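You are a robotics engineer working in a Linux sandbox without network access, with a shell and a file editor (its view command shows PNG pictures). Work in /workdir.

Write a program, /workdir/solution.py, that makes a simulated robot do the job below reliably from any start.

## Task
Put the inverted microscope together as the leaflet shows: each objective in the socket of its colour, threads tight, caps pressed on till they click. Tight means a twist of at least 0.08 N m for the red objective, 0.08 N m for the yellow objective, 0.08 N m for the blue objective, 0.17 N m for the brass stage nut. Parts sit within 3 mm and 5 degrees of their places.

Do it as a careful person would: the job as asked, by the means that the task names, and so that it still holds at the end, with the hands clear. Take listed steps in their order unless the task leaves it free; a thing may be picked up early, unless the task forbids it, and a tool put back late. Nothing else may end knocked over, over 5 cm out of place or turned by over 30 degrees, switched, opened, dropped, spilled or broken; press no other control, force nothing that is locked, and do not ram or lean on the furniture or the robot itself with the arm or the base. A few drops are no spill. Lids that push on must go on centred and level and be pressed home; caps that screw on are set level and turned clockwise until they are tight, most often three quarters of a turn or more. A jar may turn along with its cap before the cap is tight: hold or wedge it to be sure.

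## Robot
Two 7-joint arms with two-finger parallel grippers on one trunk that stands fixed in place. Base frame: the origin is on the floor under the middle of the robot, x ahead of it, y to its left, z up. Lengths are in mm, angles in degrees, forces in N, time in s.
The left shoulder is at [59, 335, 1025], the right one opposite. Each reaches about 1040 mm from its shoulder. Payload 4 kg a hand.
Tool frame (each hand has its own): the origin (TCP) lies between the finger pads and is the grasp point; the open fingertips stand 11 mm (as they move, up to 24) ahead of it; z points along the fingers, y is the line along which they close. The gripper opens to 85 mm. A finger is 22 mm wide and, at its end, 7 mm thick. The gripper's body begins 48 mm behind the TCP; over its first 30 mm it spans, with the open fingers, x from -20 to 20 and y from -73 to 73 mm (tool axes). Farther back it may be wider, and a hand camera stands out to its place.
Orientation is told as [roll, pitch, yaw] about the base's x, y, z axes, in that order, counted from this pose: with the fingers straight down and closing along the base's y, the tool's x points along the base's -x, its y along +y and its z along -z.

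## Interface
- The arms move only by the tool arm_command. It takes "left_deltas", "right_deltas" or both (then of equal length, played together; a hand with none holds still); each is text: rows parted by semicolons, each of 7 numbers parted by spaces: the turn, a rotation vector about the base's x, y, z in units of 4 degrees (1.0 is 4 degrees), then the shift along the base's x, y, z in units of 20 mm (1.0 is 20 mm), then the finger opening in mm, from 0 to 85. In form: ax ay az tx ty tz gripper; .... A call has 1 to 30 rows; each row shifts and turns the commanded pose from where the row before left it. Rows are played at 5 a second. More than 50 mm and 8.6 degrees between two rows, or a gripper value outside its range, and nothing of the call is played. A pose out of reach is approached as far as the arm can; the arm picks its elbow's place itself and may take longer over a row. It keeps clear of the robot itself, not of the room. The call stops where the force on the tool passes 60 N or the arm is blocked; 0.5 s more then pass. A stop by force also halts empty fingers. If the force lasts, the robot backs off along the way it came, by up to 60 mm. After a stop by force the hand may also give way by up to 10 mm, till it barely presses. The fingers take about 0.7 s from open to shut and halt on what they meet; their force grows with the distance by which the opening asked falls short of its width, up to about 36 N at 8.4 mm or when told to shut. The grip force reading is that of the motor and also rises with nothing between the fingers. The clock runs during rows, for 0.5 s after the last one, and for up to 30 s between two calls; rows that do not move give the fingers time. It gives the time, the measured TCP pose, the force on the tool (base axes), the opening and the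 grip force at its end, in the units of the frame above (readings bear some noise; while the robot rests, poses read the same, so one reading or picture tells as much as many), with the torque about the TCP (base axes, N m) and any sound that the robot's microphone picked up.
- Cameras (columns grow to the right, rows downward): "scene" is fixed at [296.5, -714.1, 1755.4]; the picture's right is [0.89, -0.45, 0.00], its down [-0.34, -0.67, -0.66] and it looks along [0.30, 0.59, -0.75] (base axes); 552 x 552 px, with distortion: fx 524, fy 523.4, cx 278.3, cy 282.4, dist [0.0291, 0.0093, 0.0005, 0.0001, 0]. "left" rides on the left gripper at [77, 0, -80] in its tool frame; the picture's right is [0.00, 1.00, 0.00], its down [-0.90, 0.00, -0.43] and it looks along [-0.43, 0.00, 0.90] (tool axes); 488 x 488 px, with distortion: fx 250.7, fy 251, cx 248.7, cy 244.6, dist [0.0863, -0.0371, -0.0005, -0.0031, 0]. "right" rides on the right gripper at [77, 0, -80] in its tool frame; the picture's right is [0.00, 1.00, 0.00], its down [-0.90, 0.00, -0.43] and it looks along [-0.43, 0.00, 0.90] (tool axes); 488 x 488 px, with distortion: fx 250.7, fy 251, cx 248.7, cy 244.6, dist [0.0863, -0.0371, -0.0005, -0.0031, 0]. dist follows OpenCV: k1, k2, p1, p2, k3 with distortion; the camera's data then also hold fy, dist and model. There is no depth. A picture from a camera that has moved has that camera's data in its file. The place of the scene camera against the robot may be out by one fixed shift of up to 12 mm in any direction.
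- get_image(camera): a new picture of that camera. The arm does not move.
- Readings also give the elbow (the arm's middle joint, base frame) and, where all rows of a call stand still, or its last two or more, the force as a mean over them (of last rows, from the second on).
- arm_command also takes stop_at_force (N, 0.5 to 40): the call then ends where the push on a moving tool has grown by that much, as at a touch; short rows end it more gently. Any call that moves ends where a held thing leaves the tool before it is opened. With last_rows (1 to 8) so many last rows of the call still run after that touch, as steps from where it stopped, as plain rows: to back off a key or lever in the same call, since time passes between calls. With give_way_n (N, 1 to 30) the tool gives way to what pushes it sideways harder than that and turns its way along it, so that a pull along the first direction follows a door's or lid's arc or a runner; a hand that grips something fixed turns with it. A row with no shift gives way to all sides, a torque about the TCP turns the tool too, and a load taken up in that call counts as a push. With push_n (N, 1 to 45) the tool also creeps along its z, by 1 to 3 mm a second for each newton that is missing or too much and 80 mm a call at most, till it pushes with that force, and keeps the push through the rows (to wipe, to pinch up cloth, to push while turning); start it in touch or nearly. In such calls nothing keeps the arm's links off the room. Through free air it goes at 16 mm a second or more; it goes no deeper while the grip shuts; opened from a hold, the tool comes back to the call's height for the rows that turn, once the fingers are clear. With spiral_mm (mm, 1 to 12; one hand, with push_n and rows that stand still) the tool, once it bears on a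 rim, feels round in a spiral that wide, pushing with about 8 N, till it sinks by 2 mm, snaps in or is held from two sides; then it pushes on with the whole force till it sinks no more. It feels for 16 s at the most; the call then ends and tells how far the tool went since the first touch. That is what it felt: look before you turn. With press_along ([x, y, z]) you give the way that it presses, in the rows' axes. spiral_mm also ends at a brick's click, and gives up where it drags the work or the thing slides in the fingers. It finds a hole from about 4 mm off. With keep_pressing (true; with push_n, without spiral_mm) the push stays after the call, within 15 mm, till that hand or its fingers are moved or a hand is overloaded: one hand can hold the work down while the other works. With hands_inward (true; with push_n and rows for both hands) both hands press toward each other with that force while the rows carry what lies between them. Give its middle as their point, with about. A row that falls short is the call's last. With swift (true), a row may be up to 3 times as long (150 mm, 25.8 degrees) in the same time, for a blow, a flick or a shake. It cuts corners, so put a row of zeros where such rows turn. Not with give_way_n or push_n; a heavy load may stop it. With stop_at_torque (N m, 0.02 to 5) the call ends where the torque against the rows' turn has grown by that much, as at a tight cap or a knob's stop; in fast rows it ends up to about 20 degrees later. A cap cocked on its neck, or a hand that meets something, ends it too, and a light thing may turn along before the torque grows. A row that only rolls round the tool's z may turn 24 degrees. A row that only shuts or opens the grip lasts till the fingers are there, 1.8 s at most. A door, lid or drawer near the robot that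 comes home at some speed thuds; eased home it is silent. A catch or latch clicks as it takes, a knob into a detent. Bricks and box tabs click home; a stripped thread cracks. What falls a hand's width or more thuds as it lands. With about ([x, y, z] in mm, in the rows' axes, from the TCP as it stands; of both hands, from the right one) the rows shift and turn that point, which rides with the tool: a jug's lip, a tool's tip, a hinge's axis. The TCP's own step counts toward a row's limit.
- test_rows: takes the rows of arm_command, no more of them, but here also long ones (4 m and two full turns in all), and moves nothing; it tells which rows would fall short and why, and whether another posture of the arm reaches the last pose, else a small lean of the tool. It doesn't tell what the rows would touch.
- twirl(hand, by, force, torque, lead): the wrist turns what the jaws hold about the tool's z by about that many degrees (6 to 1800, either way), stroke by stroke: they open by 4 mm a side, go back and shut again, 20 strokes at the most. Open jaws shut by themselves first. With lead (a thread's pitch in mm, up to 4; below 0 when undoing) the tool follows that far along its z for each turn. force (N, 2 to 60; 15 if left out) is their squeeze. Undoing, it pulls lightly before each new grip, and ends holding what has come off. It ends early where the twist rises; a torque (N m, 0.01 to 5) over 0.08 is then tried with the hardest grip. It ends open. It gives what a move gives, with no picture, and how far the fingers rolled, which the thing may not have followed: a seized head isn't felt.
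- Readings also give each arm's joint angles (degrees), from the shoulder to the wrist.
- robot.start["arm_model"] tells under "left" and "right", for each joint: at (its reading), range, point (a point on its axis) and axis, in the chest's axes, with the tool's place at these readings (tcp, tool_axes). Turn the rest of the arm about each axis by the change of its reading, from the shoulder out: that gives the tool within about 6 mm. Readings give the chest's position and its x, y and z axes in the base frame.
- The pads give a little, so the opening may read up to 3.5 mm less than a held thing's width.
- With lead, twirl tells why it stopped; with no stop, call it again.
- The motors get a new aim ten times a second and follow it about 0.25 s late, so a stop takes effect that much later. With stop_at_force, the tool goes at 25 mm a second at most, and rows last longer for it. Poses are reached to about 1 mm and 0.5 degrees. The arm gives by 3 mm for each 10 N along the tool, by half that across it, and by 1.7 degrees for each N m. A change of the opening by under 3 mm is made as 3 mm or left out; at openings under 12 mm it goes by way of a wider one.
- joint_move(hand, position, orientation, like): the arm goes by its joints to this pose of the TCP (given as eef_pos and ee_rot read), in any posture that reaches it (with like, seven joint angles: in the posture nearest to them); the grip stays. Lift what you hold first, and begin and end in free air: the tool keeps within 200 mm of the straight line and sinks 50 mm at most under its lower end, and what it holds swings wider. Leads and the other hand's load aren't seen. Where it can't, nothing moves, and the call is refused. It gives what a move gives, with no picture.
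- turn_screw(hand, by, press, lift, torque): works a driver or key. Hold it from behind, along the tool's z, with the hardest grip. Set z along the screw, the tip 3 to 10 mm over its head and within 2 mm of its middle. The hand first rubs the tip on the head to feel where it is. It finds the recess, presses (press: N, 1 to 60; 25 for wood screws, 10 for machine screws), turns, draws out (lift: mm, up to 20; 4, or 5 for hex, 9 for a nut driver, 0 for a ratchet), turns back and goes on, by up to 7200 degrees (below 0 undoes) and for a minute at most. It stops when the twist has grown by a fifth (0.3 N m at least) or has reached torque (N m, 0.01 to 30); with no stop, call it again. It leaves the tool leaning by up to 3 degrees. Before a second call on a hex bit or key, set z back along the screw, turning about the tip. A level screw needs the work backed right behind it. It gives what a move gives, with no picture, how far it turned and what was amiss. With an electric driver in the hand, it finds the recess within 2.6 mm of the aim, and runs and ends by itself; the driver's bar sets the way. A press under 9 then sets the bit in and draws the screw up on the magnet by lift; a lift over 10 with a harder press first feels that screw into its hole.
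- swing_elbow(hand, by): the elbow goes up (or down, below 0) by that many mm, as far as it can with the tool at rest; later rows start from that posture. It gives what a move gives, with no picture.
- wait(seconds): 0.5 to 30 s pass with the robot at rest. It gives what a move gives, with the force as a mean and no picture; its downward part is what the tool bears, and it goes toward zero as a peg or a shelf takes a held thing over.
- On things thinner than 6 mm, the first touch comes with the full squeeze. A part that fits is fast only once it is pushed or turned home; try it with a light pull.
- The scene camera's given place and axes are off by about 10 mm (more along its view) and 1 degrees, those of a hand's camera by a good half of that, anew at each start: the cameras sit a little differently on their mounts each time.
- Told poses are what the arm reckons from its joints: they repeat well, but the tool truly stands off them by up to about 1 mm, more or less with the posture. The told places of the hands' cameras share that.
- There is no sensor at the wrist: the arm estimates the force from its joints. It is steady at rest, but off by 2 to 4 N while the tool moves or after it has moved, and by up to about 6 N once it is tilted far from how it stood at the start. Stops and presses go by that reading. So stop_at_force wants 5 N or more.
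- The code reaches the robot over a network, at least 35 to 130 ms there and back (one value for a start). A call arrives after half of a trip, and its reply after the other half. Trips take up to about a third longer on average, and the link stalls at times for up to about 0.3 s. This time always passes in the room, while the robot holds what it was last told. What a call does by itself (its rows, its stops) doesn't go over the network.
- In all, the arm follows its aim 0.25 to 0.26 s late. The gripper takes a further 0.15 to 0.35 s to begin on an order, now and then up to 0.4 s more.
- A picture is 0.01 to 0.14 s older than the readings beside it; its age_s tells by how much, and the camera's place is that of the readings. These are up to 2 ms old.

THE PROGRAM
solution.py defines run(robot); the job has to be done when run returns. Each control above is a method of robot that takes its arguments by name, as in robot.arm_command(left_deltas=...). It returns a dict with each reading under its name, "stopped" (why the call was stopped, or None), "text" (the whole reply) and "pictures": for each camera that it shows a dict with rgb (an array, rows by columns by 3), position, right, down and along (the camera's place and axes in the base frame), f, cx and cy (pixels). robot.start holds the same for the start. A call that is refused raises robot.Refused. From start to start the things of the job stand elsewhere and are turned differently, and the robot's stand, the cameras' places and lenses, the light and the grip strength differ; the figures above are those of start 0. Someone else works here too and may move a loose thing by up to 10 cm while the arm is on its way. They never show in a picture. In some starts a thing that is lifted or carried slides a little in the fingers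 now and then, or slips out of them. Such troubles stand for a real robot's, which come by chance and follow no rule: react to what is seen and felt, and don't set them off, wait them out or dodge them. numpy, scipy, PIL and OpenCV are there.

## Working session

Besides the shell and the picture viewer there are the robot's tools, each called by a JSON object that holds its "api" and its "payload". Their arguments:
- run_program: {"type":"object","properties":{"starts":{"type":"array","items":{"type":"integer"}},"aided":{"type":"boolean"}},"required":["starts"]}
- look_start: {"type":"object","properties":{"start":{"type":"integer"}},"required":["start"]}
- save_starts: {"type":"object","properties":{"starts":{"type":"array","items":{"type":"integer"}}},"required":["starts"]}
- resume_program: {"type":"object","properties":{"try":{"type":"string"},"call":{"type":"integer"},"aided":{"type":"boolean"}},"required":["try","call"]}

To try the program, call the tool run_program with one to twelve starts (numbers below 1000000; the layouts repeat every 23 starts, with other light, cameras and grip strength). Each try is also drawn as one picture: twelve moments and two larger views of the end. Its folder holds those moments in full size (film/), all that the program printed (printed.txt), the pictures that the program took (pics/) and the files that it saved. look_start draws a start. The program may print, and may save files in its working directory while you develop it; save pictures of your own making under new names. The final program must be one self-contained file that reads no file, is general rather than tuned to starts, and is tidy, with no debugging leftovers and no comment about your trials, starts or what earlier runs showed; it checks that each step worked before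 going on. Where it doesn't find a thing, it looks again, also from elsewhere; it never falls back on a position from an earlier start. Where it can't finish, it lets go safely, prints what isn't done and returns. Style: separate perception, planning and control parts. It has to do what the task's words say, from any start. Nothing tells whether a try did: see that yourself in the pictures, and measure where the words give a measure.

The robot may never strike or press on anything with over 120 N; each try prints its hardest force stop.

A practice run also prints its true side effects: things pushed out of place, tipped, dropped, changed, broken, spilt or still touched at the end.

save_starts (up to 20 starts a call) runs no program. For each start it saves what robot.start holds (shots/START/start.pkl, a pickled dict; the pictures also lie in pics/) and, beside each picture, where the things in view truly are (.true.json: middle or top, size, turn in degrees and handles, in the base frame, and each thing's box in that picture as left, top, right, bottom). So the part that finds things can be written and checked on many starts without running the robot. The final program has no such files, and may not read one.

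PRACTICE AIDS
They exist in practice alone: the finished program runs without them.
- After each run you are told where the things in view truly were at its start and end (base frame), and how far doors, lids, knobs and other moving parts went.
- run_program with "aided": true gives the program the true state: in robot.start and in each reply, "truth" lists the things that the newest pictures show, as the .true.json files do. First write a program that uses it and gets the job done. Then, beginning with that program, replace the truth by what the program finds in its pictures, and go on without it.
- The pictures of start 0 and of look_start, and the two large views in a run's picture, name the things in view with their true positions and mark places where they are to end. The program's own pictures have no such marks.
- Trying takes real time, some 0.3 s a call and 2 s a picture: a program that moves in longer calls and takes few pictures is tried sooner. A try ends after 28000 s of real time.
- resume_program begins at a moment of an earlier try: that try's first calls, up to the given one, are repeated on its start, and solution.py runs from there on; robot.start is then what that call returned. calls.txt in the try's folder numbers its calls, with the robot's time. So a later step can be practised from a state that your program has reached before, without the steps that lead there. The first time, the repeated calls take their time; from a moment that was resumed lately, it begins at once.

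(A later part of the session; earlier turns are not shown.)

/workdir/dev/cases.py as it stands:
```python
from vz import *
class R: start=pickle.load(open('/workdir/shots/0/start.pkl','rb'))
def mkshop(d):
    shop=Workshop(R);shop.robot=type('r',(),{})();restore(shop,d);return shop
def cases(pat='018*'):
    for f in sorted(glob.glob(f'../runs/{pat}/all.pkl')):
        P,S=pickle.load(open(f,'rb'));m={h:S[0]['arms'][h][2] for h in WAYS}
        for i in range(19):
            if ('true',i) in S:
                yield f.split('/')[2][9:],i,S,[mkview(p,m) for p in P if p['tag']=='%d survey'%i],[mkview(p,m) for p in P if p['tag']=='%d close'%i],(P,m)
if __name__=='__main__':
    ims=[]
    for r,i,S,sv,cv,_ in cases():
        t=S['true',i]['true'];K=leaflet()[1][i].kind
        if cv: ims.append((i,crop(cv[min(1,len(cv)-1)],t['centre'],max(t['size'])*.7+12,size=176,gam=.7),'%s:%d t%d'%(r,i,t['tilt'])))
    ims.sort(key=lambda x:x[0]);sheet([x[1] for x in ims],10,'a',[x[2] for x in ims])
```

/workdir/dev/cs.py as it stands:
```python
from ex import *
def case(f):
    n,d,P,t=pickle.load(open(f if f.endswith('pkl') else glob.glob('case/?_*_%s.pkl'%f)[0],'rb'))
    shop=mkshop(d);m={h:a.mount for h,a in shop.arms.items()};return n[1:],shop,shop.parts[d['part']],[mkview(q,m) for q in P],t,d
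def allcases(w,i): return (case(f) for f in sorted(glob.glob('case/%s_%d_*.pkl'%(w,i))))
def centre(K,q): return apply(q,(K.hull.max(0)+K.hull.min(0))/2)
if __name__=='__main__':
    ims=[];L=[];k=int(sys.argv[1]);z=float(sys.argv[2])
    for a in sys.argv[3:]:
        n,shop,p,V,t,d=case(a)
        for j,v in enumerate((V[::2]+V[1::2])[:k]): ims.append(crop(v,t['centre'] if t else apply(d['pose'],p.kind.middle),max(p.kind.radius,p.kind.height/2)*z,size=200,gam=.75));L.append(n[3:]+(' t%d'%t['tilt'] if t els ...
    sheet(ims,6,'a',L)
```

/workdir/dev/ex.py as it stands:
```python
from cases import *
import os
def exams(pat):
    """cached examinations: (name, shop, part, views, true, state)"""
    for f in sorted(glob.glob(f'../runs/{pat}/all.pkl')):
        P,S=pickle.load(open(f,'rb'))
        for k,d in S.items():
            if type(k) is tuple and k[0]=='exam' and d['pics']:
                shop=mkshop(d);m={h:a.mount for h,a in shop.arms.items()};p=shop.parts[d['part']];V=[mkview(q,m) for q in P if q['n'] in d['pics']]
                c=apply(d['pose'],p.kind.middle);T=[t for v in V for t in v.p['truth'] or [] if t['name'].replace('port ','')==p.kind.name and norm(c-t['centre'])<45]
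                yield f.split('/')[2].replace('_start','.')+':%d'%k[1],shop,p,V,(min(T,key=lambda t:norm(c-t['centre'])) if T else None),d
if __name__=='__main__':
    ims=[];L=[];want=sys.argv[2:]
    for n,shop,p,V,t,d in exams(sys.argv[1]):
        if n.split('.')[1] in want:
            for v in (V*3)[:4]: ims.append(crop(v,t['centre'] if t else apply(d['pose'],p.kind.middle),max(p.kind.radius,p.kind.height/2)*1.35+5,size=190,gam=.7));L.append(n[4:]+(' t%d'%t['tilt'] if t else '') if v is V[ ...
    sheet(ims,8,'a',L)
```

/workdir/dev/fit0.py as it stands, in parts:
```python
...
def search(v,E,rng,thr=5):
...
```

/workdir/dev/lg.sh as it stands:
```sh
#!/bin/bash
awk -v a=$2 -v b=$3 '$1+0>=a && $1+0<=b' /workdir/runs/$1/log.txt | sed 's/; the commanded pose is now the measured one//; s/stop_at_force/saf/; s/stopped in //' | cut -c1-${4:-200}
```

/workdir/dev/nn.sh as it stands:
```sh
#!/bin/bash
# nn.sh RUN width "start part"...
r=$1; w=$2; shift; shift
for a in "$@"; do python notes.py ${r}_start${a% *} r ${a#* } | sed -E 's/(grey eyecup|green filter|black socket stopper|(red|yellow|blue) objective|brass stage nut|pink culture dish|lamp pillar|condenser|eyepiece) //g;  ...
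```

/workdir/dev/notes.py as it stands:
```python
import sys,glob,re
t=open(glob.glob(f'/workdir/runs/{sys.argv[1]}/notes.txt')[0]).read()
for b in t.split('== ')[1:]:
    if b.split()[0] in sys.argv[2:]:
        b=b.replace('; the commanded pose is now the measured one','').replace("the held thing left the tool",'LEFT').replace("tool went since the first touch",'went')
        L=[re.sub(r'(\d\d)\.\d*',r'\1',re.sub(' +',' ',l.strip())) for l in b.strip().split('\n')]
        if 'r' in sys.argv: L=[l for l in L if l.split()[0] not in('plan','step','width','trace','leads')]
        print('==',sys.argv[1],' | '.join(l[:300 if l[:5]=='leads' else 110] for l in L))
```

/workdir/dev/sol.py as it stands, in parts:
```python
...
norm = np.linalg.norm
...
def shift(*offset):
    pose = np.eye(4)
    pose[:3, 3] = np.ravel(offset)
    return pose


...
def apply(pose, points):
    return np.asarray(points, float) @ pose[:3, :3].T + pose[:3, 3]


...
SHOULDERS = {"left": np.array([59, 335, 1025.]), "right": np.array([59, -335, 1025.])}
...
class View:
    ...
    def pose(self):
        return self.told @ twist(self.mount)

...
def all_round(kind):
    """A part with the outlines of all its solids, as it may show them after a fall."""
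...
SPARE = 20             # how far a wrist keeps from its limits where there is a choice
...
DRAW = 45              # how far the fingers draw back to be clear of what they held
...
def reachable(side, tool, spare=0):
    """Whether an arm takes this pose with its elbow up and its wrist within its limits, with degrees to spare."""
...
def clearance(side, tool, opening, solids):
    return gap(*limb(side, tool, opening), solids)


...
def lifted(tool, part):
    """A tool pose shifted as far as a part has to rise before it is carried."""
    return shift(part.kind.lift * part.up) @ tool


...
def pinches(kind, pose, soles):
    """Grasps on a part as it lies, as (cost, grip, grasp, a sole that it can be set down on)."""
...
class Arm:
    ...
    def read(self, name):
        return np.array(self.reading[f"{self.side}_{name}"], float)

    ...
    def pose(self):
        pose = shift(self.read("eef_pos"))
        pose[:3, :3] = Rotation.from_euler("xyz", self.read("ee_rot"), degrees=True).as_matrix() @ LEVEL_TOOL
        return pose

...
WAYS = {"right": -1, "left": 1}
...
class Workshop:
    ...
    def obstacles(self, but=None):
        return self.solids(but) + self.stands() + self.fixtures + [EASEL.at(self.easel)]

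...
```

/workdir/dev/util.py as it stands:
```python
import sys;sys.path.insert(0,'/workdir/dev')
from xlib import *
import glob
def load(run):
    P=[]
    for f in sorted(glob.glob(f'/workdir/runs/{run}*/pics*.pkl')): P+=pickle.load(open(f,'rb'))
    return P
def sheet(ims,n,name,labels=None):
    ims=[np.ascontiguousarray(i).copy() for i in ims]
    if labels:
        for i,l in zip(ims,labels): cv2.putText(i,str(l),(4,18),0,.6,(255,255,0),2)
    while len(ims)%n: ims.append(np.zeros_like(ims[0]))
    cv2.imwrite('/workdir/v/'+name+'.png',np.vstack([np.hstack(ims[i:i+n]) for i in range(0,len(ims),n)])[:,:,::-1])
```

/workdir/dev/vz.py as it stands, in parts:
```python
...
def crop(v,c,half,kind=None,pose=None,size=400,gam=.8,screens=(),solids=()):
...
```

View /workdir/runs/028_start0/film.png

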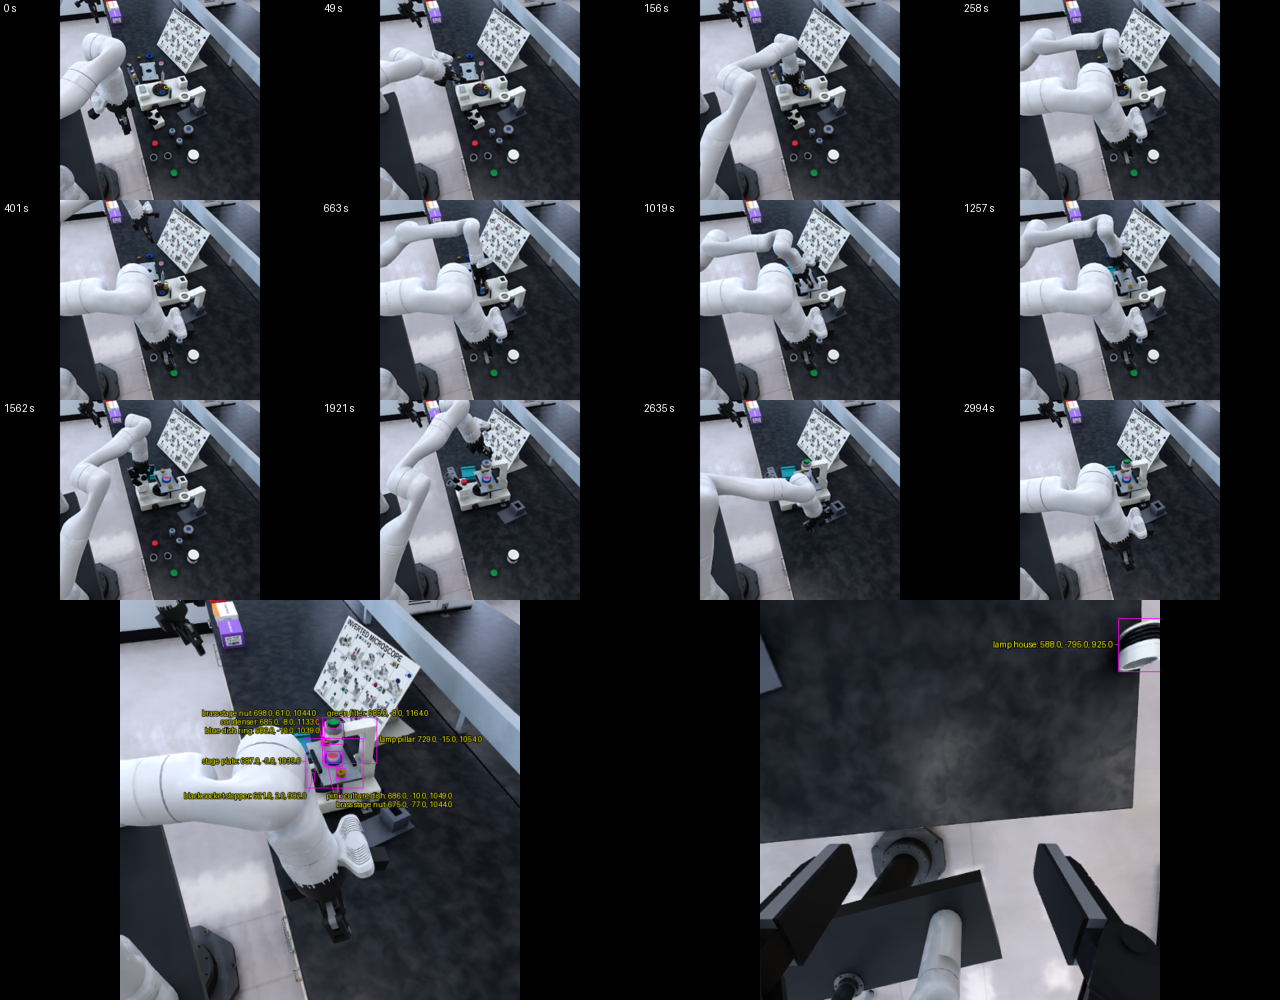

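```bash
cd /workdir/dev && ./nn.sh 028 1100 "4 17" "4 18" "2 10" "2 11" "1 11" "2 3" "2 5" "3 14"
```

```text
== 028_start4 17 call 919 t 2378 | close look 1.0 [618 -297 899] [1.7 0.4] | in hand 0.6 1.0 [0.8 0. 0.6] [0. 2.4 -0.] | insert 0.0 [-0.1 0.1] | inspect 1.0 [-0.4 -0.0 -0.] | TRUTH [32 -0.2 264] tilt 1 yaw -34 err [-0.8 0.3 -0.4]
== 028_start4 18 lamp house call 939 t 2413 | close look 1.0 [791 -242 899] [1.2 -0.3] | in hand 0.8 0.8 [-0.3 0. 0.1] [0. 0.0 0.] | insert 2.2 [0.0 -0.0] | ! 962 {'the right went': [-1.6, -0.5, -11], 'stopped in row 2 (right hand)': 'it sank and bears again, or is h | after spiral -8.8 [-1.3 -0.2] | back out it met nothing where its seat should be | put down [-0.0 1.5 -9.] | found lamp house 1.0 [792 -240 900] | ex lamp house 5 0.7 [793 -239 900] 0.0 T 0 err [-1.7 0. -0.3] #997 | in all 0.7 | close look 0.1 [788 -240 900] [-4.8 -0.2] | back out the fingers did not close on it | found lamp house 1.0 [840 -255 900] | ex lamp house 5 0.7 [842 -256 900] 0.0 T 0 err [-1.9 -0.1 -0.3] #1033 | in all 0.7 | close look 1.0 [841 -256 900] [-0.1 -0.8] | in hand 0.5 0.7 [-0.2 0. 0.4] [0. -0.1 -0.] | insert 2.8 [0.4 0.4] | ! 1050 {'the right went': [-4.6, -2.6, -2.9]} | after spiral 0.0 [0.6 4.4] | ! 1053 {'heard': 'snap'} | press -1.7 16 True | END t 2661 real 3449 cpu 809 MB 676 calls 1058 pics 325
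== 028_start2 10 call 1102 t 3254 | righting right 31 52 -48 42 [553 -164 900] 0.0 | back out the fingers met something on their way to it | gone [749 -279 914] | gone [726 -256 916] | found 1.0 [619 -165 899] | found 1.0 [553 -163 899] | found red cap 0.8 [585 -74 899] | ex 5 0.8 [553 -163 900] 0.0 T 0 err [-0.6 0.3 -0.6] #1162 | in all 0.8 | ex 5 0.7 [619 -165 900] 0.0 T 0 err [-0.6 -0.5 -0.1] #1174 | in all 0.7 | ex red cap 5 0.8 [585 -74 900] 0.0 #1185 | in all 0.9 | ex 5 0.7 [748 -280 915] 90 T 90 err [0. 0.2 -0.6] #1196 | in all 0.8 | close look 1.0 [619 -166 900] [0.2 -0.9] | in hand 0.9 0.9 [-0.2 0. -0.3] [-0. -0.8 -0.] | insert 20 [-0.0 0.1] | ! 1218 {'the right went': [3.4, -1.5, 1.8]} | after spiral 0.3 [3.2 -0.8] | inspect 1.0 [-1.1 -3.5 -1.4] | gone [748 -279 915] | ex 5 0.3 [486 210 1049] 37 T 40 err [0.4 -1.4 -0.5] #1275 | in all 0.3 | ex 5 0.4 [487 210 1050] 38 T 40 err [-0.2 -1.6 -1.] #1286 | in all 0.4 | ex 5 0.4 [487 210 1050] 38 T 40 err [0.1 -1.2 -1.] #1297 | in all 0.3 | ex 5 0.0 [479 349 951] 180 T 40 err [8. 140 -145] #1308 | in all -0.0 | ex 5 0.0 [473 402 95
== 028_start2 11 call 1330 t 3856 | righting right 31 52 -48 42 [635 -132 900] 0.0 | put down [-0.7 1.3 0.8] | ex 5 0.7 [634 -130 900] 0.0 T 0 err [-0.2 -1. -0.1] #1350 | close look 1.0 [634 -131 900] [0.0 -0.5] | in hand 0.7 1.0 [-0.3 0. -0.5] [-0. -0.8 0.] | insert 22 [0.5 0.2] | ! 1364 {'the right went': [12, 3.4, -15], 'stopped in row 2 (right hand)': 'it sank and bears again, or is hel | after spiral 0.0 [-0.4 0.0] | inspect 1.0 [-0.4 -1.1 -0.5] | TRUTH [-158 -31 171] tilt 40 yaw 144 err [0.7 -1.3 -1.3]
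== 028_start1 11 call 726 t 1992 | righting right 31 12 48 -42 [551 -218 900] 0.0 | sidestep [-21 21 2.] | back out the right arm fell short of its aim | put down [0.1 -0.6 -0.] | gone [614 -289 916] | found 0.9 [535 -276 899] | ex 5 0.8 [535 -276 900] 0.0 T 0 err [0.3 0.5 -0.6] #796 | in all 0.9 | ex 5 0.7 [637 -263 915] 90 T 90 err [-0.3 0.1 0.4] #807 | in all 0.7 | righting right 31 13 -36 54 [544 -167 900] 0.0 | sidestep [8. 0. 2.] | put down [1.6 -1.5 0.0] | ex 5 0.7 [546 -168 900] 0.0 T 0 err [0.4 -0.5 -0.2] #828 | close look 1.0 [546 -168 900] [-0.3 0.0] | drop at 4 of 32 [543 -168 1027] | back out dropped on purpose | ex 5 0.7 [555 -191 915] 90 T 90 err [0.1 0.2 -0.6] #895 | in all 0.8 | righting right 31 12 48 -42 [544 -167 900] 0.0 | put down [0.9 0.0 -0.2] | ex 5 0.7 [545 -168 900] 0.0 T 0 err [0.3 -0.1 -0.1] #917 | close look 1.0 [545 -168 900] [0.2 -0.4] | in hand 0.9 0.9 [-0.3 0. -0.7] [-0. -0.7 -0.] | insert 0.3 [0.3 -0.1] | inspect 1.0 [0.1 -0.9 0.0] | TRUTH [-157 -30 171] tilt 40 yaw -135 err [-0.1 -0.8 -0.7]
== 028_start2 3 call 158 t 416 | close look 1.0 [464 476 906] [-0.0 -0.2] | drop at 26 of 36 [593 250 1097] | back out dropped on purpose | ex 5 0.6 [634 301 912] 90 T 91 err [0.7 -0.6 -0.2] #225 | in all 0.6 | ex 5 0.6 [634 301 912] 90 T 91 err [0.5 -0.6 -0.2] #279 | in all 0.5 | ex 5 0.4 [662 350 912] 90 T 91 err [4.7 6.3 -0.2] #290 | in all 0.4 | ex 5 0.4 [662 350 912] 90 T 91 err [4.7 6.3 -0.2] #344 | in all 0.4 | ex 5 0.6 [634 301 912] 90 T 91 err [0.5 -0.7 -0.2] #355 | in all 0.4 | righting left 23 10 -17 -17 [647 601 912] 90 | put down [1.1 -0.3 0.1] | ex 5 0.4 [649 601 912] 90 T 91 err [-2.7 7.5 -0.2] #376 | righting left 23 15 -42 48 [656 579 900] 0.0 | put down [0.5 0.9 -5.0] | ex 5 0.8 [657 581 948] 180 T 180 err [0.7 -0.3 0.4] #395 | righting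 left 23 15 -24 65 [527 654 912] 90 | put down [0.1 0.6 0.3] | ex 5 0.6 [527 654 912] 90 T 91 err [0.2 -0.3 -0.2] #415 | righting left 23 15 42 -48 [470 553 900] 0.0 | put down [0.5 -1.1 -0.1] | ex 5 0.8 [471 552 900] 0.0 T 0 err [0. 0.1 0.4] #435 | close look 1.0 [471 551 900] [0.1 -0.3] | in hand 0.9 1.0 [0.0 0. 0.0] [0. -0.2 -0.] |
== 028_start2 5 call 493 t 1375 | close look 1.0 [475 630 900] [-0.3 -0.3] | in hand 0.4 0.5 [0.1 0. -0.2] [-0. 0.6 -0.] | drop at 1 of 3 [669 146 1099] | back out dropped on purpose | ex 5 0.6 [623 150 1042] 90 T 180 err [-2.9 0.6 -1.2] #563 | in all 0.6 | righting left 16 21 36 36 [479 553 912] 90 | back out the fingers did not close on it | ex 5 0.6 [628 137 1041] 90 T 180 err [-0.5 -2.5 -2.8] #623 | in all 0.6 | righting left 25 16 -0.0 -0.0 [469 544 912] 90 | sidestep [-30 0. 2.] | put down [-0.3 -0.1 -7.1] | ex 5 0.7 [470 555 916] 180 T 180 err [0.2 0.1 -0.] #644 | righting left 25 44 -18 72 [530 565 912] 90 | put down [-1.1 -0.8 0.9] | ex 5 0.6 [533 566 912] 90 T 90 err [0.5 -0.3 0.4] #666 | righting left 25 23 -24 66 [475 630 900] 0.0 | put down [0.7 -0. 0.5] | ex 5 0.8 [476 629 900] 0.0 T 0 err [-0.2 -0.1 -0.] #686 | close look 1.0 [477 630 900] [0.3 0.2] | in hand 0.4 0.4 [0.2 0. 0.3] [-0. 0.8 -0.] | insert 0.3 [0.3 0.2] | stroke 2165 1.2 | stroke 2166 2.2 | inspect 1.0 [0.2 0.1 0.] | TRUTH [32 -70 144] tilt 0 yaw -6.0 err [0.6 0.4 -0.3]
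== 028_start3 14 call 1125 t 2936 | close look 1.0 [594 -373 900] [0.5 0.1] | ! 1136 {'stopped in row 5 (right hand)': 'LEFT'} | back out the right arm was stopped: stopped in row 5 (right hand): LEFT | found 0.9 [593 -374 900] | ex 5 0.8 [593 -374 900] 0.0 T 40 err [99 -458 -184] #1167 | in all 0.8 | close look 1.0 [593 -374 900] [-0.1 0.4] | in hand 0.7 0.7 [0.1 0. -0.1] [0. 0.4 0.] | insert 0.2 [0.5 -0.9] | press -6.8 22 False | ! 1191 {'stopped in row 1 (right hand)': 'LEFT'} | top 2.8 | ! 1196 {'heard': 'snap'} | press -2.9 21 True | TRUTH [-177 30 192] tilt 40 yaw -61 err [-5.1 -61 -1.1]
```

```bash
cd /workdir/dev && ./lg.sh 028_start4 958 964 420; ./lg.sh 028_start4 1049 1053 330; python - <<'E'
import glob,re,collections
S=collections.defaultdict(list)
for f in sorted(glob.glob('../runs/02[2678]*/notes.txt')):
    for b in open(f).read().split('== ')[1:]:
        m=re.search(r'insert (\S+)',b)
        if m: S[int(b.split()[0])].append(float(m.group(1)))
for k in sorted(S): print(k,len(S[k]),[v for v in S[k] if abs(v)>2])
E
```

```text
958 2453.3 r 3  [670.1,158.1,1219.4] [0.2,45.2,-144.3] F [0.0,-0.1,-2.2] T [-0.05,0.03,-0.03] w 49.9 44.4 q [37,38,-8,37,10,60,-7] 
959 2454.4 r 3  [670.3,157.8,1220.1] [0.2,45.2,-144.3] F [-0.7,-0.1,-2.3] T [-0.11,-0.05,0.13] w 49.9 44.8 q [37,38,-8,36,10,60,-7] 
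960 2455.6 r 3  [670.5,157.7,1219.5] [0.2,45.2,-144.3] F [-0.6,0.4,-2.9] T [0.09,-0.04,-0.09] w 49.9 45.1 q [37,38,-8,37,10,60,-7] 
961 2458.0 r 12 {'saf': 6} [670.4,157.3,1206.1] [0.7,45.5,-143.6] F [-1.5,-0.6,0.4] T [0.04,0.08,0.01] w 49.9 44.9 q [36,37,-8,41,10,56,-7] {'stopped': "row 9 (right hand): the force on the tool changed by as much as was asked; the commanded pose now lies on the row's line,as far along as the tool got",'stopped in row 9 (right hand)': "the force on the tool changed by as much as was asked; the commanded pose now lies
962 2462.8 r 2 {'push_n': 12,'spiral_mm': 4} [668.4,156.8,1194.9] [1.6,46.3,-141.4] F [-0.6,0.0,-1.0] T [-0.06,0.12,-0.02] w 49.3 44.3 q [35,35,-8,46,10,51,-5] {'stopped': 'row 2 (right hand): it sank and bears again,or is held from two sides','the right tool went since the first touch': [-1.6,-0.5,-11.5],'stopped in row 2 (right hand)': 'it sank and bears again,or is held from two sides; the commanded pose is now th
963 picture right
964 2464.7 r 6 {'saf': 15} [668.2,156.8,1216.8] [1.5,46.4,-141.4] F [-1.2,-0.5,-3.1] T [0.32,-0.14,-0.01] w 49.3 44.0 q [36,36,-9,41,10,55,-5] 
1049 2630.9 r 12 {'saf': 6} [668.6,156.0,1205.6] [0.3,46.0,-143.9] F [-1.3,-0.3,-1.6] T [0.21,-0.02,0.03] w 49.9 44.9 q [34,36,-13,43,14,54,-9] {'stopped': "row 10 (right hand): the force on the tool changed by as much as was asked; the commanded pose now lies on the row's line,as far along as the tool got",'stopped in row 10 (r
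1050 2648.0 r 2 {'push_n': 12,'spiral_mm': 4} [665.0,153.5,1202.7] [1.4,46.6,-143.3] F [1.8,-3.3,5.7] T [0.19,-0.07,0.15] w 49.9 45.0 q [35,35,-12,46,15,52,-10] {'the right tool went since the first touch': [-4.6,-2.6,-2.9]}
1051 2649.0 r 2  [664.9,153.5,1202.4] [1.4,46.9,-143.4] F [2.2,-3.3,9.1] T [0.15,-0.03,0.14] w 49.9 44.9 q [35,35,-11,47,15,51,-10] 
1052 2650.0 r 2  [665.7,153.8,1201.9] [1.4,47.2,-143.4] F [2.5,-3.1,13.1] T [0.15,-0.04,0.16] w 49.9 45.0 q [35,34,-11,48,15,50,-10] 
1053 2651.0 r 2  [666.3,153.4,1201.0] [1.0,47.8,-143.7] F [5.6,-1.3,16.2] T [0.15,0.04,0.15] w 49.9 44.8 q [34,34,-11,49,15,49,-10] {'heard': 'snap'}
0 26 []
1 25 []
2 25 []
3 26 []
4 26 [18.49, 18.24, 4.82, 2.89, 18.17]
5 26 [2.9, 2.3]
6 25 []
7 25 [5.18, 2.9, 4.6, 4.59, 3.9]
8 26 [-3.51, -2.87, 2.43]
9 26 [8.22, 8.36]
10 26 [20.27]
11 25 [18.19, 22.07]
12 26 [6.52]
13 26 [2.07, 3.19, 3.2, 2.86, -2.63]
14 25 [3.59, 3.14, 2.13, 4.24, 2.7, 3.65, 2.31]
15 25 [48.34, 46.44, 45.51, 44.94]
16 25 []
17 25 []
18 24 [2.26]
```

```bash
cd /workdir/dev && ls case | grep '_28\.' | tr '\n' ' ' | cut -c1-2500; cat b5.py; cat b4.py; cat tr.py; cat r3.py
```

```text
e_0_28.59:122.pkl e_10_28.0:654.pkl e_10_28.1:565.pkl e_10_28.2:1017.pkl e_10_28.2:1028.pkl e_10_28.2:1039.pkl e_10_28.2:1174.pkl e_10_28.2:1275.pkl e_10_28.2:1286.pkl e_10_28.2:1297.pkl e_10_28.2:1308.pkl e_10_28.2:1319.pkl e_11_28.1:620.pkl e_11_28.1:631.pkl e_11_28.1:643.pkl e_11_28.1:807.pkl e_11_28.1:828.pkl e_11_28.1:895.pkl e_11_28.1:917.pkl e_11_28.2:1050.pkl e_11_28.2:1061.pkl e_11_28.2:1072.pkl e_11_28.2:1083.pkl e_11_28.2:1196.pkl e_11_28.2:1330.pkl e_11_28.2:1350.pkl e_11_28.59:648.pkl e_11_28.59:659.pkl e_11_28.59:670.pkl e_11_28.59:681.pkl e_11_28.59:692.pkl e_11_28.59:747.pkl e_11_28.59:760.pkl e_11_28.59:771.pkl e_11_28.59:782.pkl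 e_11_28.59:793.pkl e_11_28.59:848.pkl e_11_28.59:861.pkl e_11_28.59:872.pkl e_11_28.59:883.pkl e_11_28.59:894.pkl e_11_28.59:949.pkl e_11_28.59:962.pkl e_11_28.59:973.pkl e_11_28.59:984.pkl e_11_28.59:995.pkl e_12_28.1:654.pkl e_12_28.1:665.pkl e_12_28.2:1185.pkl e_12_28.2:917.pkl e_12_28.2:928.pkl e_12_28.2:939.pkl e_12_28.3:1041.pkl e_12_28.3:1062.pkl e_12_28.3:1081.pkl e_12_28.4:810.pkl e_13_28.1:587.pkl e_13_28.1:796.pkl e_13_28.2:1006.pkl e_13_28.2:1162.pkl e_14_28.3:1167.pkl e_15_28.2:1514.pkl e_15_28.2:1525.pkl e_15_28.2:1536.pkl e_15_28.2:1547.pkl e_15_28.2:1601.pkl e_15_28.2:1612.pkl e_15_28.2:1623.pkl e_15_28.2:1634.pkl e_15_28.2:1689.pkl e_15_28.2:1700.pkl e_15_28.2:1711.pkl e_15_28.2:1764.pkl e_15_28.2:1775.pkl e_15_28.2:1786.pkl e_15_28.2:1797.pkl e_17_28.1:598.pkl e_17_28.1:609.pkl e_18_28.0:1006.pkl e_18_28.0:1017.pkl e_18_28.0:1028.pkl e_18_28.0:1082.pkl e_18_28.0:1093.pkl e_18_28.0:1104.pkl e_18_28.0:1115.pkl e_18_28.0:1169.pkl e_18_28.0:1180.pkl e_18_28.0:1191.pkl e_18_28.0:1203.pkl e_18_28.0:908.pkl e_18_28.0:919.pkl e_18_28.0:930.pkl e_18_28.0:941.pkl e_18_28.0:995.pkl e_18_28.4:1033.pkl e_18_28.4:997.pkl e_1_28.3:142.pkl e_1_28.3:196.pkl e_1_28.3:207.pkl e_1_28.3:261.pkl e_1_28.3:315.pkl e_1_28.3:327.pkl e_1_28.3:532.pkl e_1_28.3:629.pkl e_1_28.3:640.pkl e_2_28.0:199.pkl e_3_28.2:225.pkl e_3_28.2:279.pkl e_3_28.2:290.pkl e_3_28.2:344.pkl e_3_28.2:355.pkl e_3_28.2:376.pkl e_3_28.2:395.pkl e_3_28.2:415.pkl e_3_28.2:435.pkl e_3_28.4:199.pkl e_4_28.3:521.pkl e_5_28.0:339.pkl e_5_28.2:563.pkl e_5_28.2:623.pkl e_5_28.2:644.pkl e_5_28.2:666.pkl e_5_28.2:686.pkl e_5_28.3:618.pkl e_5_28.3:659.pkl e_5_28.3:681.pkl e_5_28.3:701.pkl e_6_28.4:361.pkl e_6_28.4:397.pkl e_6_28.4:408.pkl e_6_28.4:419.pkl e_6_28.4:447.pkl e_6_28.4:458.pkl e_6_28.4:469.pkl e_6_28.4:497.pkl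 e_6_28.4:508.pkl e_6_28.4:519.pkl e_6_2
from cs import *
# b5.py PARTS : seeds benchmark on cached traces (only those where the survey had not found it)
for i in map(int,sys.argv[1:]):
    o=[]
    for n,shop,p,V,t,d in allcases('t',i):
        K=p.kind
        if t is None or p.pose is not None or t['centre'][2]<890: continue
        tr=d['trail'];tr=tr[:3,3] if tr.ndim>1 else tr
        s=Search(K,V,shop.scenery(p));e=[norm(q-t['centre']) for q in s.seeds(shop.perches(p),tr,6)]
        k=[j for j,x in enumerate(e) if x<max(s.girth*.7,18)]
        o.append('%s'%(k[0] if k else 'X(%s d%d)'%(n,norm((tr-t['centre'])[:2]))))
    print(i,*o,flush=True)
from cs import *
# b4.py PARTS : exam benchmark on cached cases
for i in map(int,sys.argv[1:]):
    good=0;bad=[];neg=[];ms=[];t0=time.time()
    for n,shop,p,V,t,d in allcases('e',i):
        K=p.kind
        if len(V)<2: continue
        s=Search(K,V,shop.scenery(p));q=p.pose
        for _ in range(3):
            mm,q=s.best(apply(q,K.middle),q)
            if mm>SURE: break
        if t is None: neg.append(round(float(mm),2));continue
        e=norm(centre(K,q)-t['centre']);dt=abs(tilt(q)-t['tilt'])
        if e<(3.5 if K.radius<40 else 9) and dt<12: good+=1;ms.append(mm)
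        else: bad.append('%s m%.2f e%.0f t%d/%d'%(n,mm,e,tilt(q),t['tilt']))
    print(i,K.name,'good',good,'merit min %.2f med %.2f'%(min(ms),np.median(ms)),'BAD',bad,'NEG',sorted(neg)[-4:],int(time.time()-t0),flush=True)
from ex import *
def traces(pat):
    for f in sorted(glob.glob(f'../runs/{pat}/all.pkl')):
        P,S=pickle.load(open(f,'rb'))
        for k,d in S.items():
            if type(k) is tuple and k[0]=='trace':
                shop=mkshop(d);m={h:a.mount for h,a in shop.arms.items()};p=shop.parts[d['part']];p.trail=d['trail'];V=[mkview(q,m) for q in P if q['n'] in d['pics']]
                T=[t for v in V for t in v.p['truth'] or [] if t['name'].replace('port ','')==p.kind.name and all(o is p or o.pose is None or o.kind is not p.kind or norm((o.pose[:3,3]-t['centre'])[:2])>8 for o in shop.parts)]
                yield f.split('/')[2].replace('_start','.')+':%d'%k[1],shop,p,V,(T[0] if T else None),d
if __name__=='__main__':
    import cProfile,pstats
    n,shop,p,V,t,d=next(traces(sys.argv[1]))
    def go():
        s=Search(p.kind,V,shop.scenery(p))
        for seed in s.seeds(shop.perches(p),p.trail,2): print(seed,s.best(seed)[0],t)
    cProfile.run('go()','/tmp/pr');pstats.Stats('/tmp/pr').sort_stats('cumtime').print_stats(22)
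from cs import *
for a in sys.argv[1:]:
    n,shop,p,V,t,d=case(a);p.pose=d['pose'];K=p.kind;S=shop.obstacles(p)
    m=apply(p.pose,K.middle);side=min(WAYS,key=lambda s:norm(m-SHOULDERS[s]))
    print(n,m,'axis',p.pose[:3,2],'dist',norm((m-SHOULDERS[side])[:2]),'axis vs outward',wrap(bearing(p.pose[:3,2])-bearing(m-SHOULDERS[side])),'gap',gap(apply(p.pose,K.hull),0,[s for s in S if s.pose[2,3]>BENCH],99))
    for soles in (K.footings,K.soles):
        P=pinches(K,p.pose,soles);cnt=np.zeros(3,int)
        for cost,grip,option,sole in P:
            tool=p.pose@option;way=[tool@shift(0,0,-b) for b in (0,DRAW/2,DRAW)]
            r=all(reachable(side,q,SPARE) for q in (*way,lifted(tool,p)));c=all(clearance(side,q,grip.wide,p.solids+S)>2 for q in way) if r else 0
            cnt+=[1,r,bool(r and c)]
        print(' ',len(soles),cnt)
    t0=time.time();mv=plan_righting(p,shop.free_spots(p),S);print(mv and (mv[1][:3,3],tilt(mv[1]),mv[0].cost),time.time()-t0, [s.round() for s in shop.free_spots(p)])
```

```bash
cd /workdir/dev && python cs.py 3 6 28.4:397 28.3:142 28.2:225 28.2:1286 && python r3.py 28.3:142 28.2:225; cat ex.py; sed -n 1,60p vz.py
```

```text
28.3:142 [588.15 227.87 911.93] axis [ 0.56 -0.83 -0.  ] dist 539.8847698365933 axis vs outward -44.544099551935346 gap 0.08657953616932446
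  1 [47 13  0]
  8 [799 409   0]
None 6.279208183288574 [array([628., 477., 900.]), array([ 641., -230.,  900.]), array([624., 161., 900.]), array([561., 149., 900.]), array([736., 159., 900.])]
28.2:225 [646.14 321.5  911.77] axis [ 0.5   0.87 -0.02] dist 587.2911977430625 axis vs outward 61.41216505787651 gap -0.23191336589043487
  1 [58 20  0]
  4 [493 302   0]
None 4.434915542602539 [array([583., 315., 900.]), array([657., 580., 900.]), array([470., 553., 900.]), array([593., 576., 900.]), array([652., 322., 900.])]
from cases import *
import os
def exams(pat):
    """cached examinations: (name, shop, part, views, true, state)"""
    for f in sorted(glob.glob(f'../runs/{pat}/all.pkl')):
        P,S=pickle.load(open(f,'rb'))
        for k,d in S.items():
            if type(k) is tuple and k[0]=='exam' and d['pics']:
                shop=mkshop(d);m={h:a.mount for h,a in shop.arms.items()};p=shop.parts[d['part']];V=[mkview(q,m) for q in P if q['n'] in d['pics']]
                c=apply(d['pose'],p.kind.middle);T=[t for v in V for t in v.p['truth'] or [] if t['name'].replace('port ','')==p.kind.name and norm(c-t['centre'])<45]
                yield f.split('/')[2].replace('_start','.')+':%d'%k[1],shop,p,V,(min(T,key=lambda t:norm(c-t['centre'])) if T else None),d
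if __name__=='__main__':
    ims=[];L=[];want=sys.argv[2:]
    for n,shop,p,V,t,d in exams(sys.argv[1]):
        if n.split('.')[1] in want:
            for v in (V*3)[:4]: ims.append(crop(v,t['centre'] if t else apply(d['pose'],p.kind.middle),max(p.kind.radius,p.kind.height/2)*1.35+5,size=190,gam=.7));L.append(n[4:]+(' t%d'%t['tilt'] if t else '') if v is V[0] else '')
    sheet(ims,8,'a',L)
import util,pickle,time,glob,sys
from sol import *
from util import sheet
def mkview(p,m):
    h=p['cam']
    if h=='scene': v=View(p,np.zeros(6))
    else:
        T=shift(p['state'][h+'_eef_pos']);T[:3,:3]=util.rpy2R(p['state'][h+'_ee_rot']);v=View(p,m[h],T,p['state'][h+'_gripper_width'])
    v.p=p;return v
def loadrun(r):
    P,S=pickle.load(open(glob.glob(f'/workdir/runs/{r}*/all.pkl')[0],'rb'))
    m={h:(list(S.values())[-1]['arms'][h][2] if S else np.zeros(6)) for h in('left','right')}
    class L(dict):
        def __missing__(s,n): return mkview([p for p in P if p['n']==n][0],m)
    return P,S,L()
def crop(v,c,half,kind=None,pose=None,size=400,gam=.8,screens=(),solids=()):
    q=v.project(np.array([c],float))[0];h=half*v.focal[0]/apply(inv(v.pose),c)[2];k=size/(2*h)
    im=cv2.warpAffine(v.p['rgb'],np.array([[k,0,size/2-k*q[0]],[0,k,size/2-k*q[1]]]),(size,size),flags=cv2.INTER_CUBIC)
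    im=(255*(im/255.)**gam).astype('uint8')
    def dots(X,col):
        for u,cl in zip((v.project(X)-q)*k+size/2,col):
            if np.abs(u).max()<5000: cv2.circle(im,(int(u[0]*16),int(u[1]*16)),20,cl,-1,cv2.LINE_AA,4)
    if kind:
        E=visible_edges(kind,pose,v,screens)
        if len(E): dots(E.point,[(0,255,0) if g>4 else (255,0,255) for g in match_edges(E,v,1.5)[2]])
    for s in solids: X=s.surface(8);dots(X,[(255,160,0)]*len(X))
    return im
def old():
    P=util.load('004');M,B=pickle.load(open('m004c.pkl','rb'));return P,(lambda i:mkview(P[i],M))
def tune(edge_fn,x0,poses,views,span=3):
    """fit free numbers of an edge model; poses: one per view"""
    x=np.array(x0,float)
    for sp in (span,2,2,1.5):
        M=[]
        for p,v in zip(poses,views):
            E=edge_fn(*x).at(p);away=(unit(E.point-v.pose[:3,3])*E.out).sum(1)
            ok=v.shows(E.point)&np.choose(E.side+1,[away<-.2,True,away>.02]);f,a,g=match_edges(E,v,sp);M.append((p,v,f,a,ok&(g>4)))
        res=lambda x:np.concatenate([((v.project(edge_fn(*x).at(p).point)-f)*a).sum(1)[ok] for p,v,f,a,ok in M])
        x=least_squares(res,x,loss='cauchy',f_scale=.5).x
    print('tune',x,len(res(x)),np.median(np.abs(res(x))).round(2));return x
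```

View /workdir/dev/v/a.png

```text
The path /workdir/dev/v/a.png does not exist. Please provide a valid path.
```

```bash
cd /workdir/dev && grep -n "def sheet" -A12 util.py | grep -n "imwrite\|save"; ls /workdir/v | head
```

```text
6:13-    cv2.imwrite('/workdir/v/'+name+'.png',np.vstack([np.hstack(ims[i:i+n]) for i in range(0,len(ims),n)])[:,:,::-1])
a.png
b.png
sc0.png
sc1.png
```

View /workdir/v/a.png

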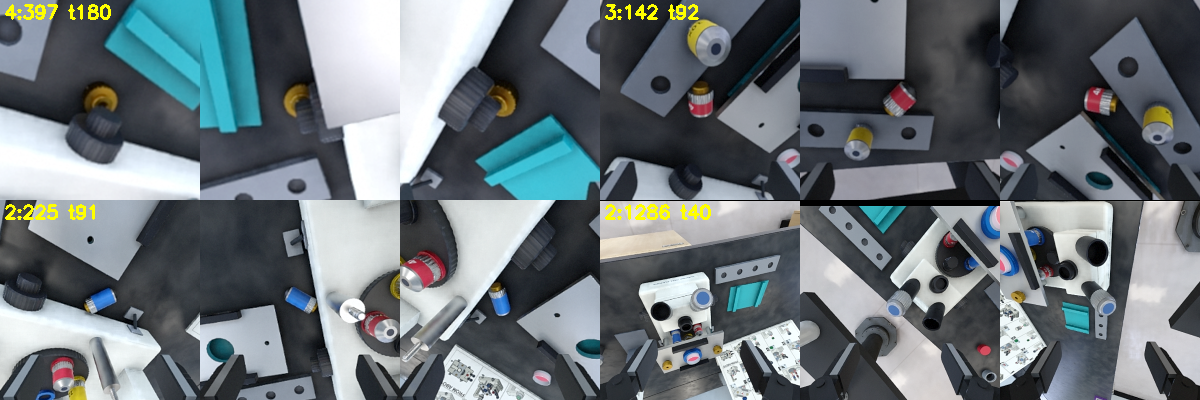

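```bash
cd /workdir/dev && cat > r5.py <<'E'
from cs import *
for a in sys.argv[1:]:
    n,shop,p,V,t,d=case(a);p.pose=d['pose'];K=p.kind;S=shop.obstacles(p)
    m=apply(p.pose,K.middle);side=min(WAYS,key=lambda s:norm(m-SHOULDERS[s]))
    P=pinches(K,p.pose,K.soles)
    for play in (9,5):
        R=[]
        for cost,grip,option,sole in P:
            tool=p.pose@option;way=[tool@shift(0,0,-b) for b in (0,DRAW/2,DRAW)]
            if all(reachable(side,q,SPARE) for q in (*way,lifted(tool,p))): R.append((round(min(clearance(side,q,grip.width+play,S) for q in way),1),round(cost),grip.width))
        print(n,play,sorted(set(R))[-4:])
E
python r5.py 28.3:142 28.2:225 28.4:397 | sed 's/np.float64//g'
```

```text
28.3:142 9 [((-0.1), 18, (32.8)), ((0.0), 18, (32.8)), ((0.5), 29, (32.8)), ((1.1), 53, (23.0))]
28.3:142 5 [((0.1), 17, (23.0)), ((0.1), 20, (23.0)), ((0.6), 29, (32.8)), ((0.7), 53, (23.0))]
28.2:225 9 [((-1.1), 30, (23.0)), ((-1.0), 29, (23.0)), ((-0.9), 70, (23.0)), ((-0.2), 65, (23.0))]
28.2:225 5 [((-0.1), 30, (23.0)), ((0.1), 29, (23.0)), ((0.3), 70, (23.0)), ((0.8), 65, (23.0))]
28.4:397 9 [((-0.5), 40, (25.0)), ((-0.1), 28, (25.0)), ((0.2), 45, (25.0)), ((2.8), 44, (25.0))]
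28.4:397 5 [((-0.8), 40, (25.0)), ((-0.2), 28, (25.0)), ((-0.1), 45, (25.0)), ((0.8), 44, (25.0))]
```

```bash
cd /workdir/dev && cat b2.py; cat cases.py; ls case | grep '^._15_' | tr '\n' ' '; python - <<'E'
from cs import *
ims=[]
for a in ('28.2:1536','28.2:1601'):
    n,shop,p,V,t,d=case(a)
    for v in V[:4]: ims.append(crop(v,t['centre'],170,size=300,gam=.8,kind=all_round(p.kind),pose=d['pose']))
sheet(ims,4,'a',['']*8)
E
```

```text
from cs import *
# b2.py NVIEWS name... : overlay best fit on cached exam cases
ims=[];L=[];k=int(sys.argv[1])
for a in sys.argv[2:]:
    n,shop,p,V,t,d=case(a);K=p.kind
    s=Search(K,V,shop.scenery(p));mm,q=s.best(apply(p.pose,K.middle),p.pose)
    print(n,round(mm,2),'tilt',round(tilt(q)),t['tilt'],centre(K,q)-t['centre'],'overlap',s.overlap(apply(q,[K.middle]),Rotation.from_matrix([q[:3,:3]])))
    for j,v in enumerate((V[::2]+V[1::2])[:k]): ims.append(crop(v,t['centre'],norm(np.ptp(K.hull,axis=0))*.45,all_round(K),q,size=240,gam=.75,screens=s.known));L.append(n if j==0 else '')
sheet(ims,6,'a',L)
from vz import *
class R: start=pickle.load(open('/workdir/shots/0/start.pkl','rb'))
def mkshop(d):
    shop=Workshop(R);shop.robot=type('r',(),{})();restore(shop,d);return shop
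def cases(pat='018*'):
    for f in sorted(glob.glob(f'../runs/{pat}/all.pkl')):
        P,S=pickle.load(open(f,'rb'));m={h:S[0]['arms'][h][2] for h in WAYS}
        for i in range(19):
            if ('true',i) in S:
                yield f.split('/')[2][9:],i,S,[mkview(p,m) for p in P if p['tag']=='%d survey'%i],[mkview(p,m) for p in P if p['tag']=='%d close'%i],(P,m)
if __name__=='__main__':
    ims=[]
    for r,i,S,sv,cv,_ in cases():
        t=S['true',i]['true'];K=leaflet()[1][i].kind
        if cv: ims.append((i,crop(cv[min(1,len(cv)-1)],t['centre'],max(t['size'])*.7+12,size=176,gam=.7),'%s:%d t%d'%(r,i,t['tilt'])))
    ims.sort(key=lambda x:x[0]);sheet([x[1] for x in ims],10,'a',[x[2] for x in ims])
e_15_18.16.pkl e_15_24.23:2196.pkl e_15_24.23:2239.pkl e_15_24.23:2259.pkl e_15_24.23:2303.pkl e_15_24.23:2314.pkl e_15_24.25:1544.pkl e_15_24.25:1592.pkl e_15_24.35:1938.pkl e_15_24.35:1949.pkl e_15_24.35:1960.pkl e_15_24.35:1971.pkl e_15_24.35:2013.pkl e_15_24.35:2033.pkl e_15_24.35:2078.pkl e_15_24.37:1476.pkl e_15_24.37:1497.pkl e_15_24.37:1551.pkl e_15_24.37:1605.pkl e_15_24.38:1703.pkl e_15_24.38:1714.pkl e_15_24.38:1725.pkl e_15_24.38:1736.pkl e_15_24.38:1834.pkl e_15_24.38:1899.pkl e_15_24.38:1963.pkl e_15_24.38:1988.pkl e_15_26.48:372.pkl e_15_28.2:1514.pkl e_15_28.2:1525.pkl e_15_28.2:1536.pkl e_15_28.2:1547.pkl e_15_28.2:1601.pkl e_15_28.2:1612.pkl e_15_28.2:1623.pkl e_15_28.2:1634.pkl e_15_28.2:1689.pkl e_15_28.2:1700.pkl e_15_28.2:1711.pkl e_15_28.2:1764.pkl e_15_28.2:1775.pkl e_15_28.2:1786.pkl e_15_28.2:1797.pkl t_15_18.16.pkl t_15_24.23:2185.pkl t_15_24.23:2229.pkl t_15_24.23:2292.pkl t_15_24.25:1533.pkl t_15_24.25:1582.pkl t_15_24.35:1927.pkl t_15_24.35:2002.pkl t_15_24.35:2068.pkl t_15_24.37:1465.pkl t_15_24.37:1540.pkl t_15_24.37:1594.pkl t_15_24.38:1693.pkl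 t_15_24.38:1824.pkl t_15_24.38:1888.pkl t_15_26.48:362.pkl t_15_28.2:1504.pkl t_15_28.2:1591.pkl t_15_28.2:1679.pkl t_15_28.2:1754.pkl 
```

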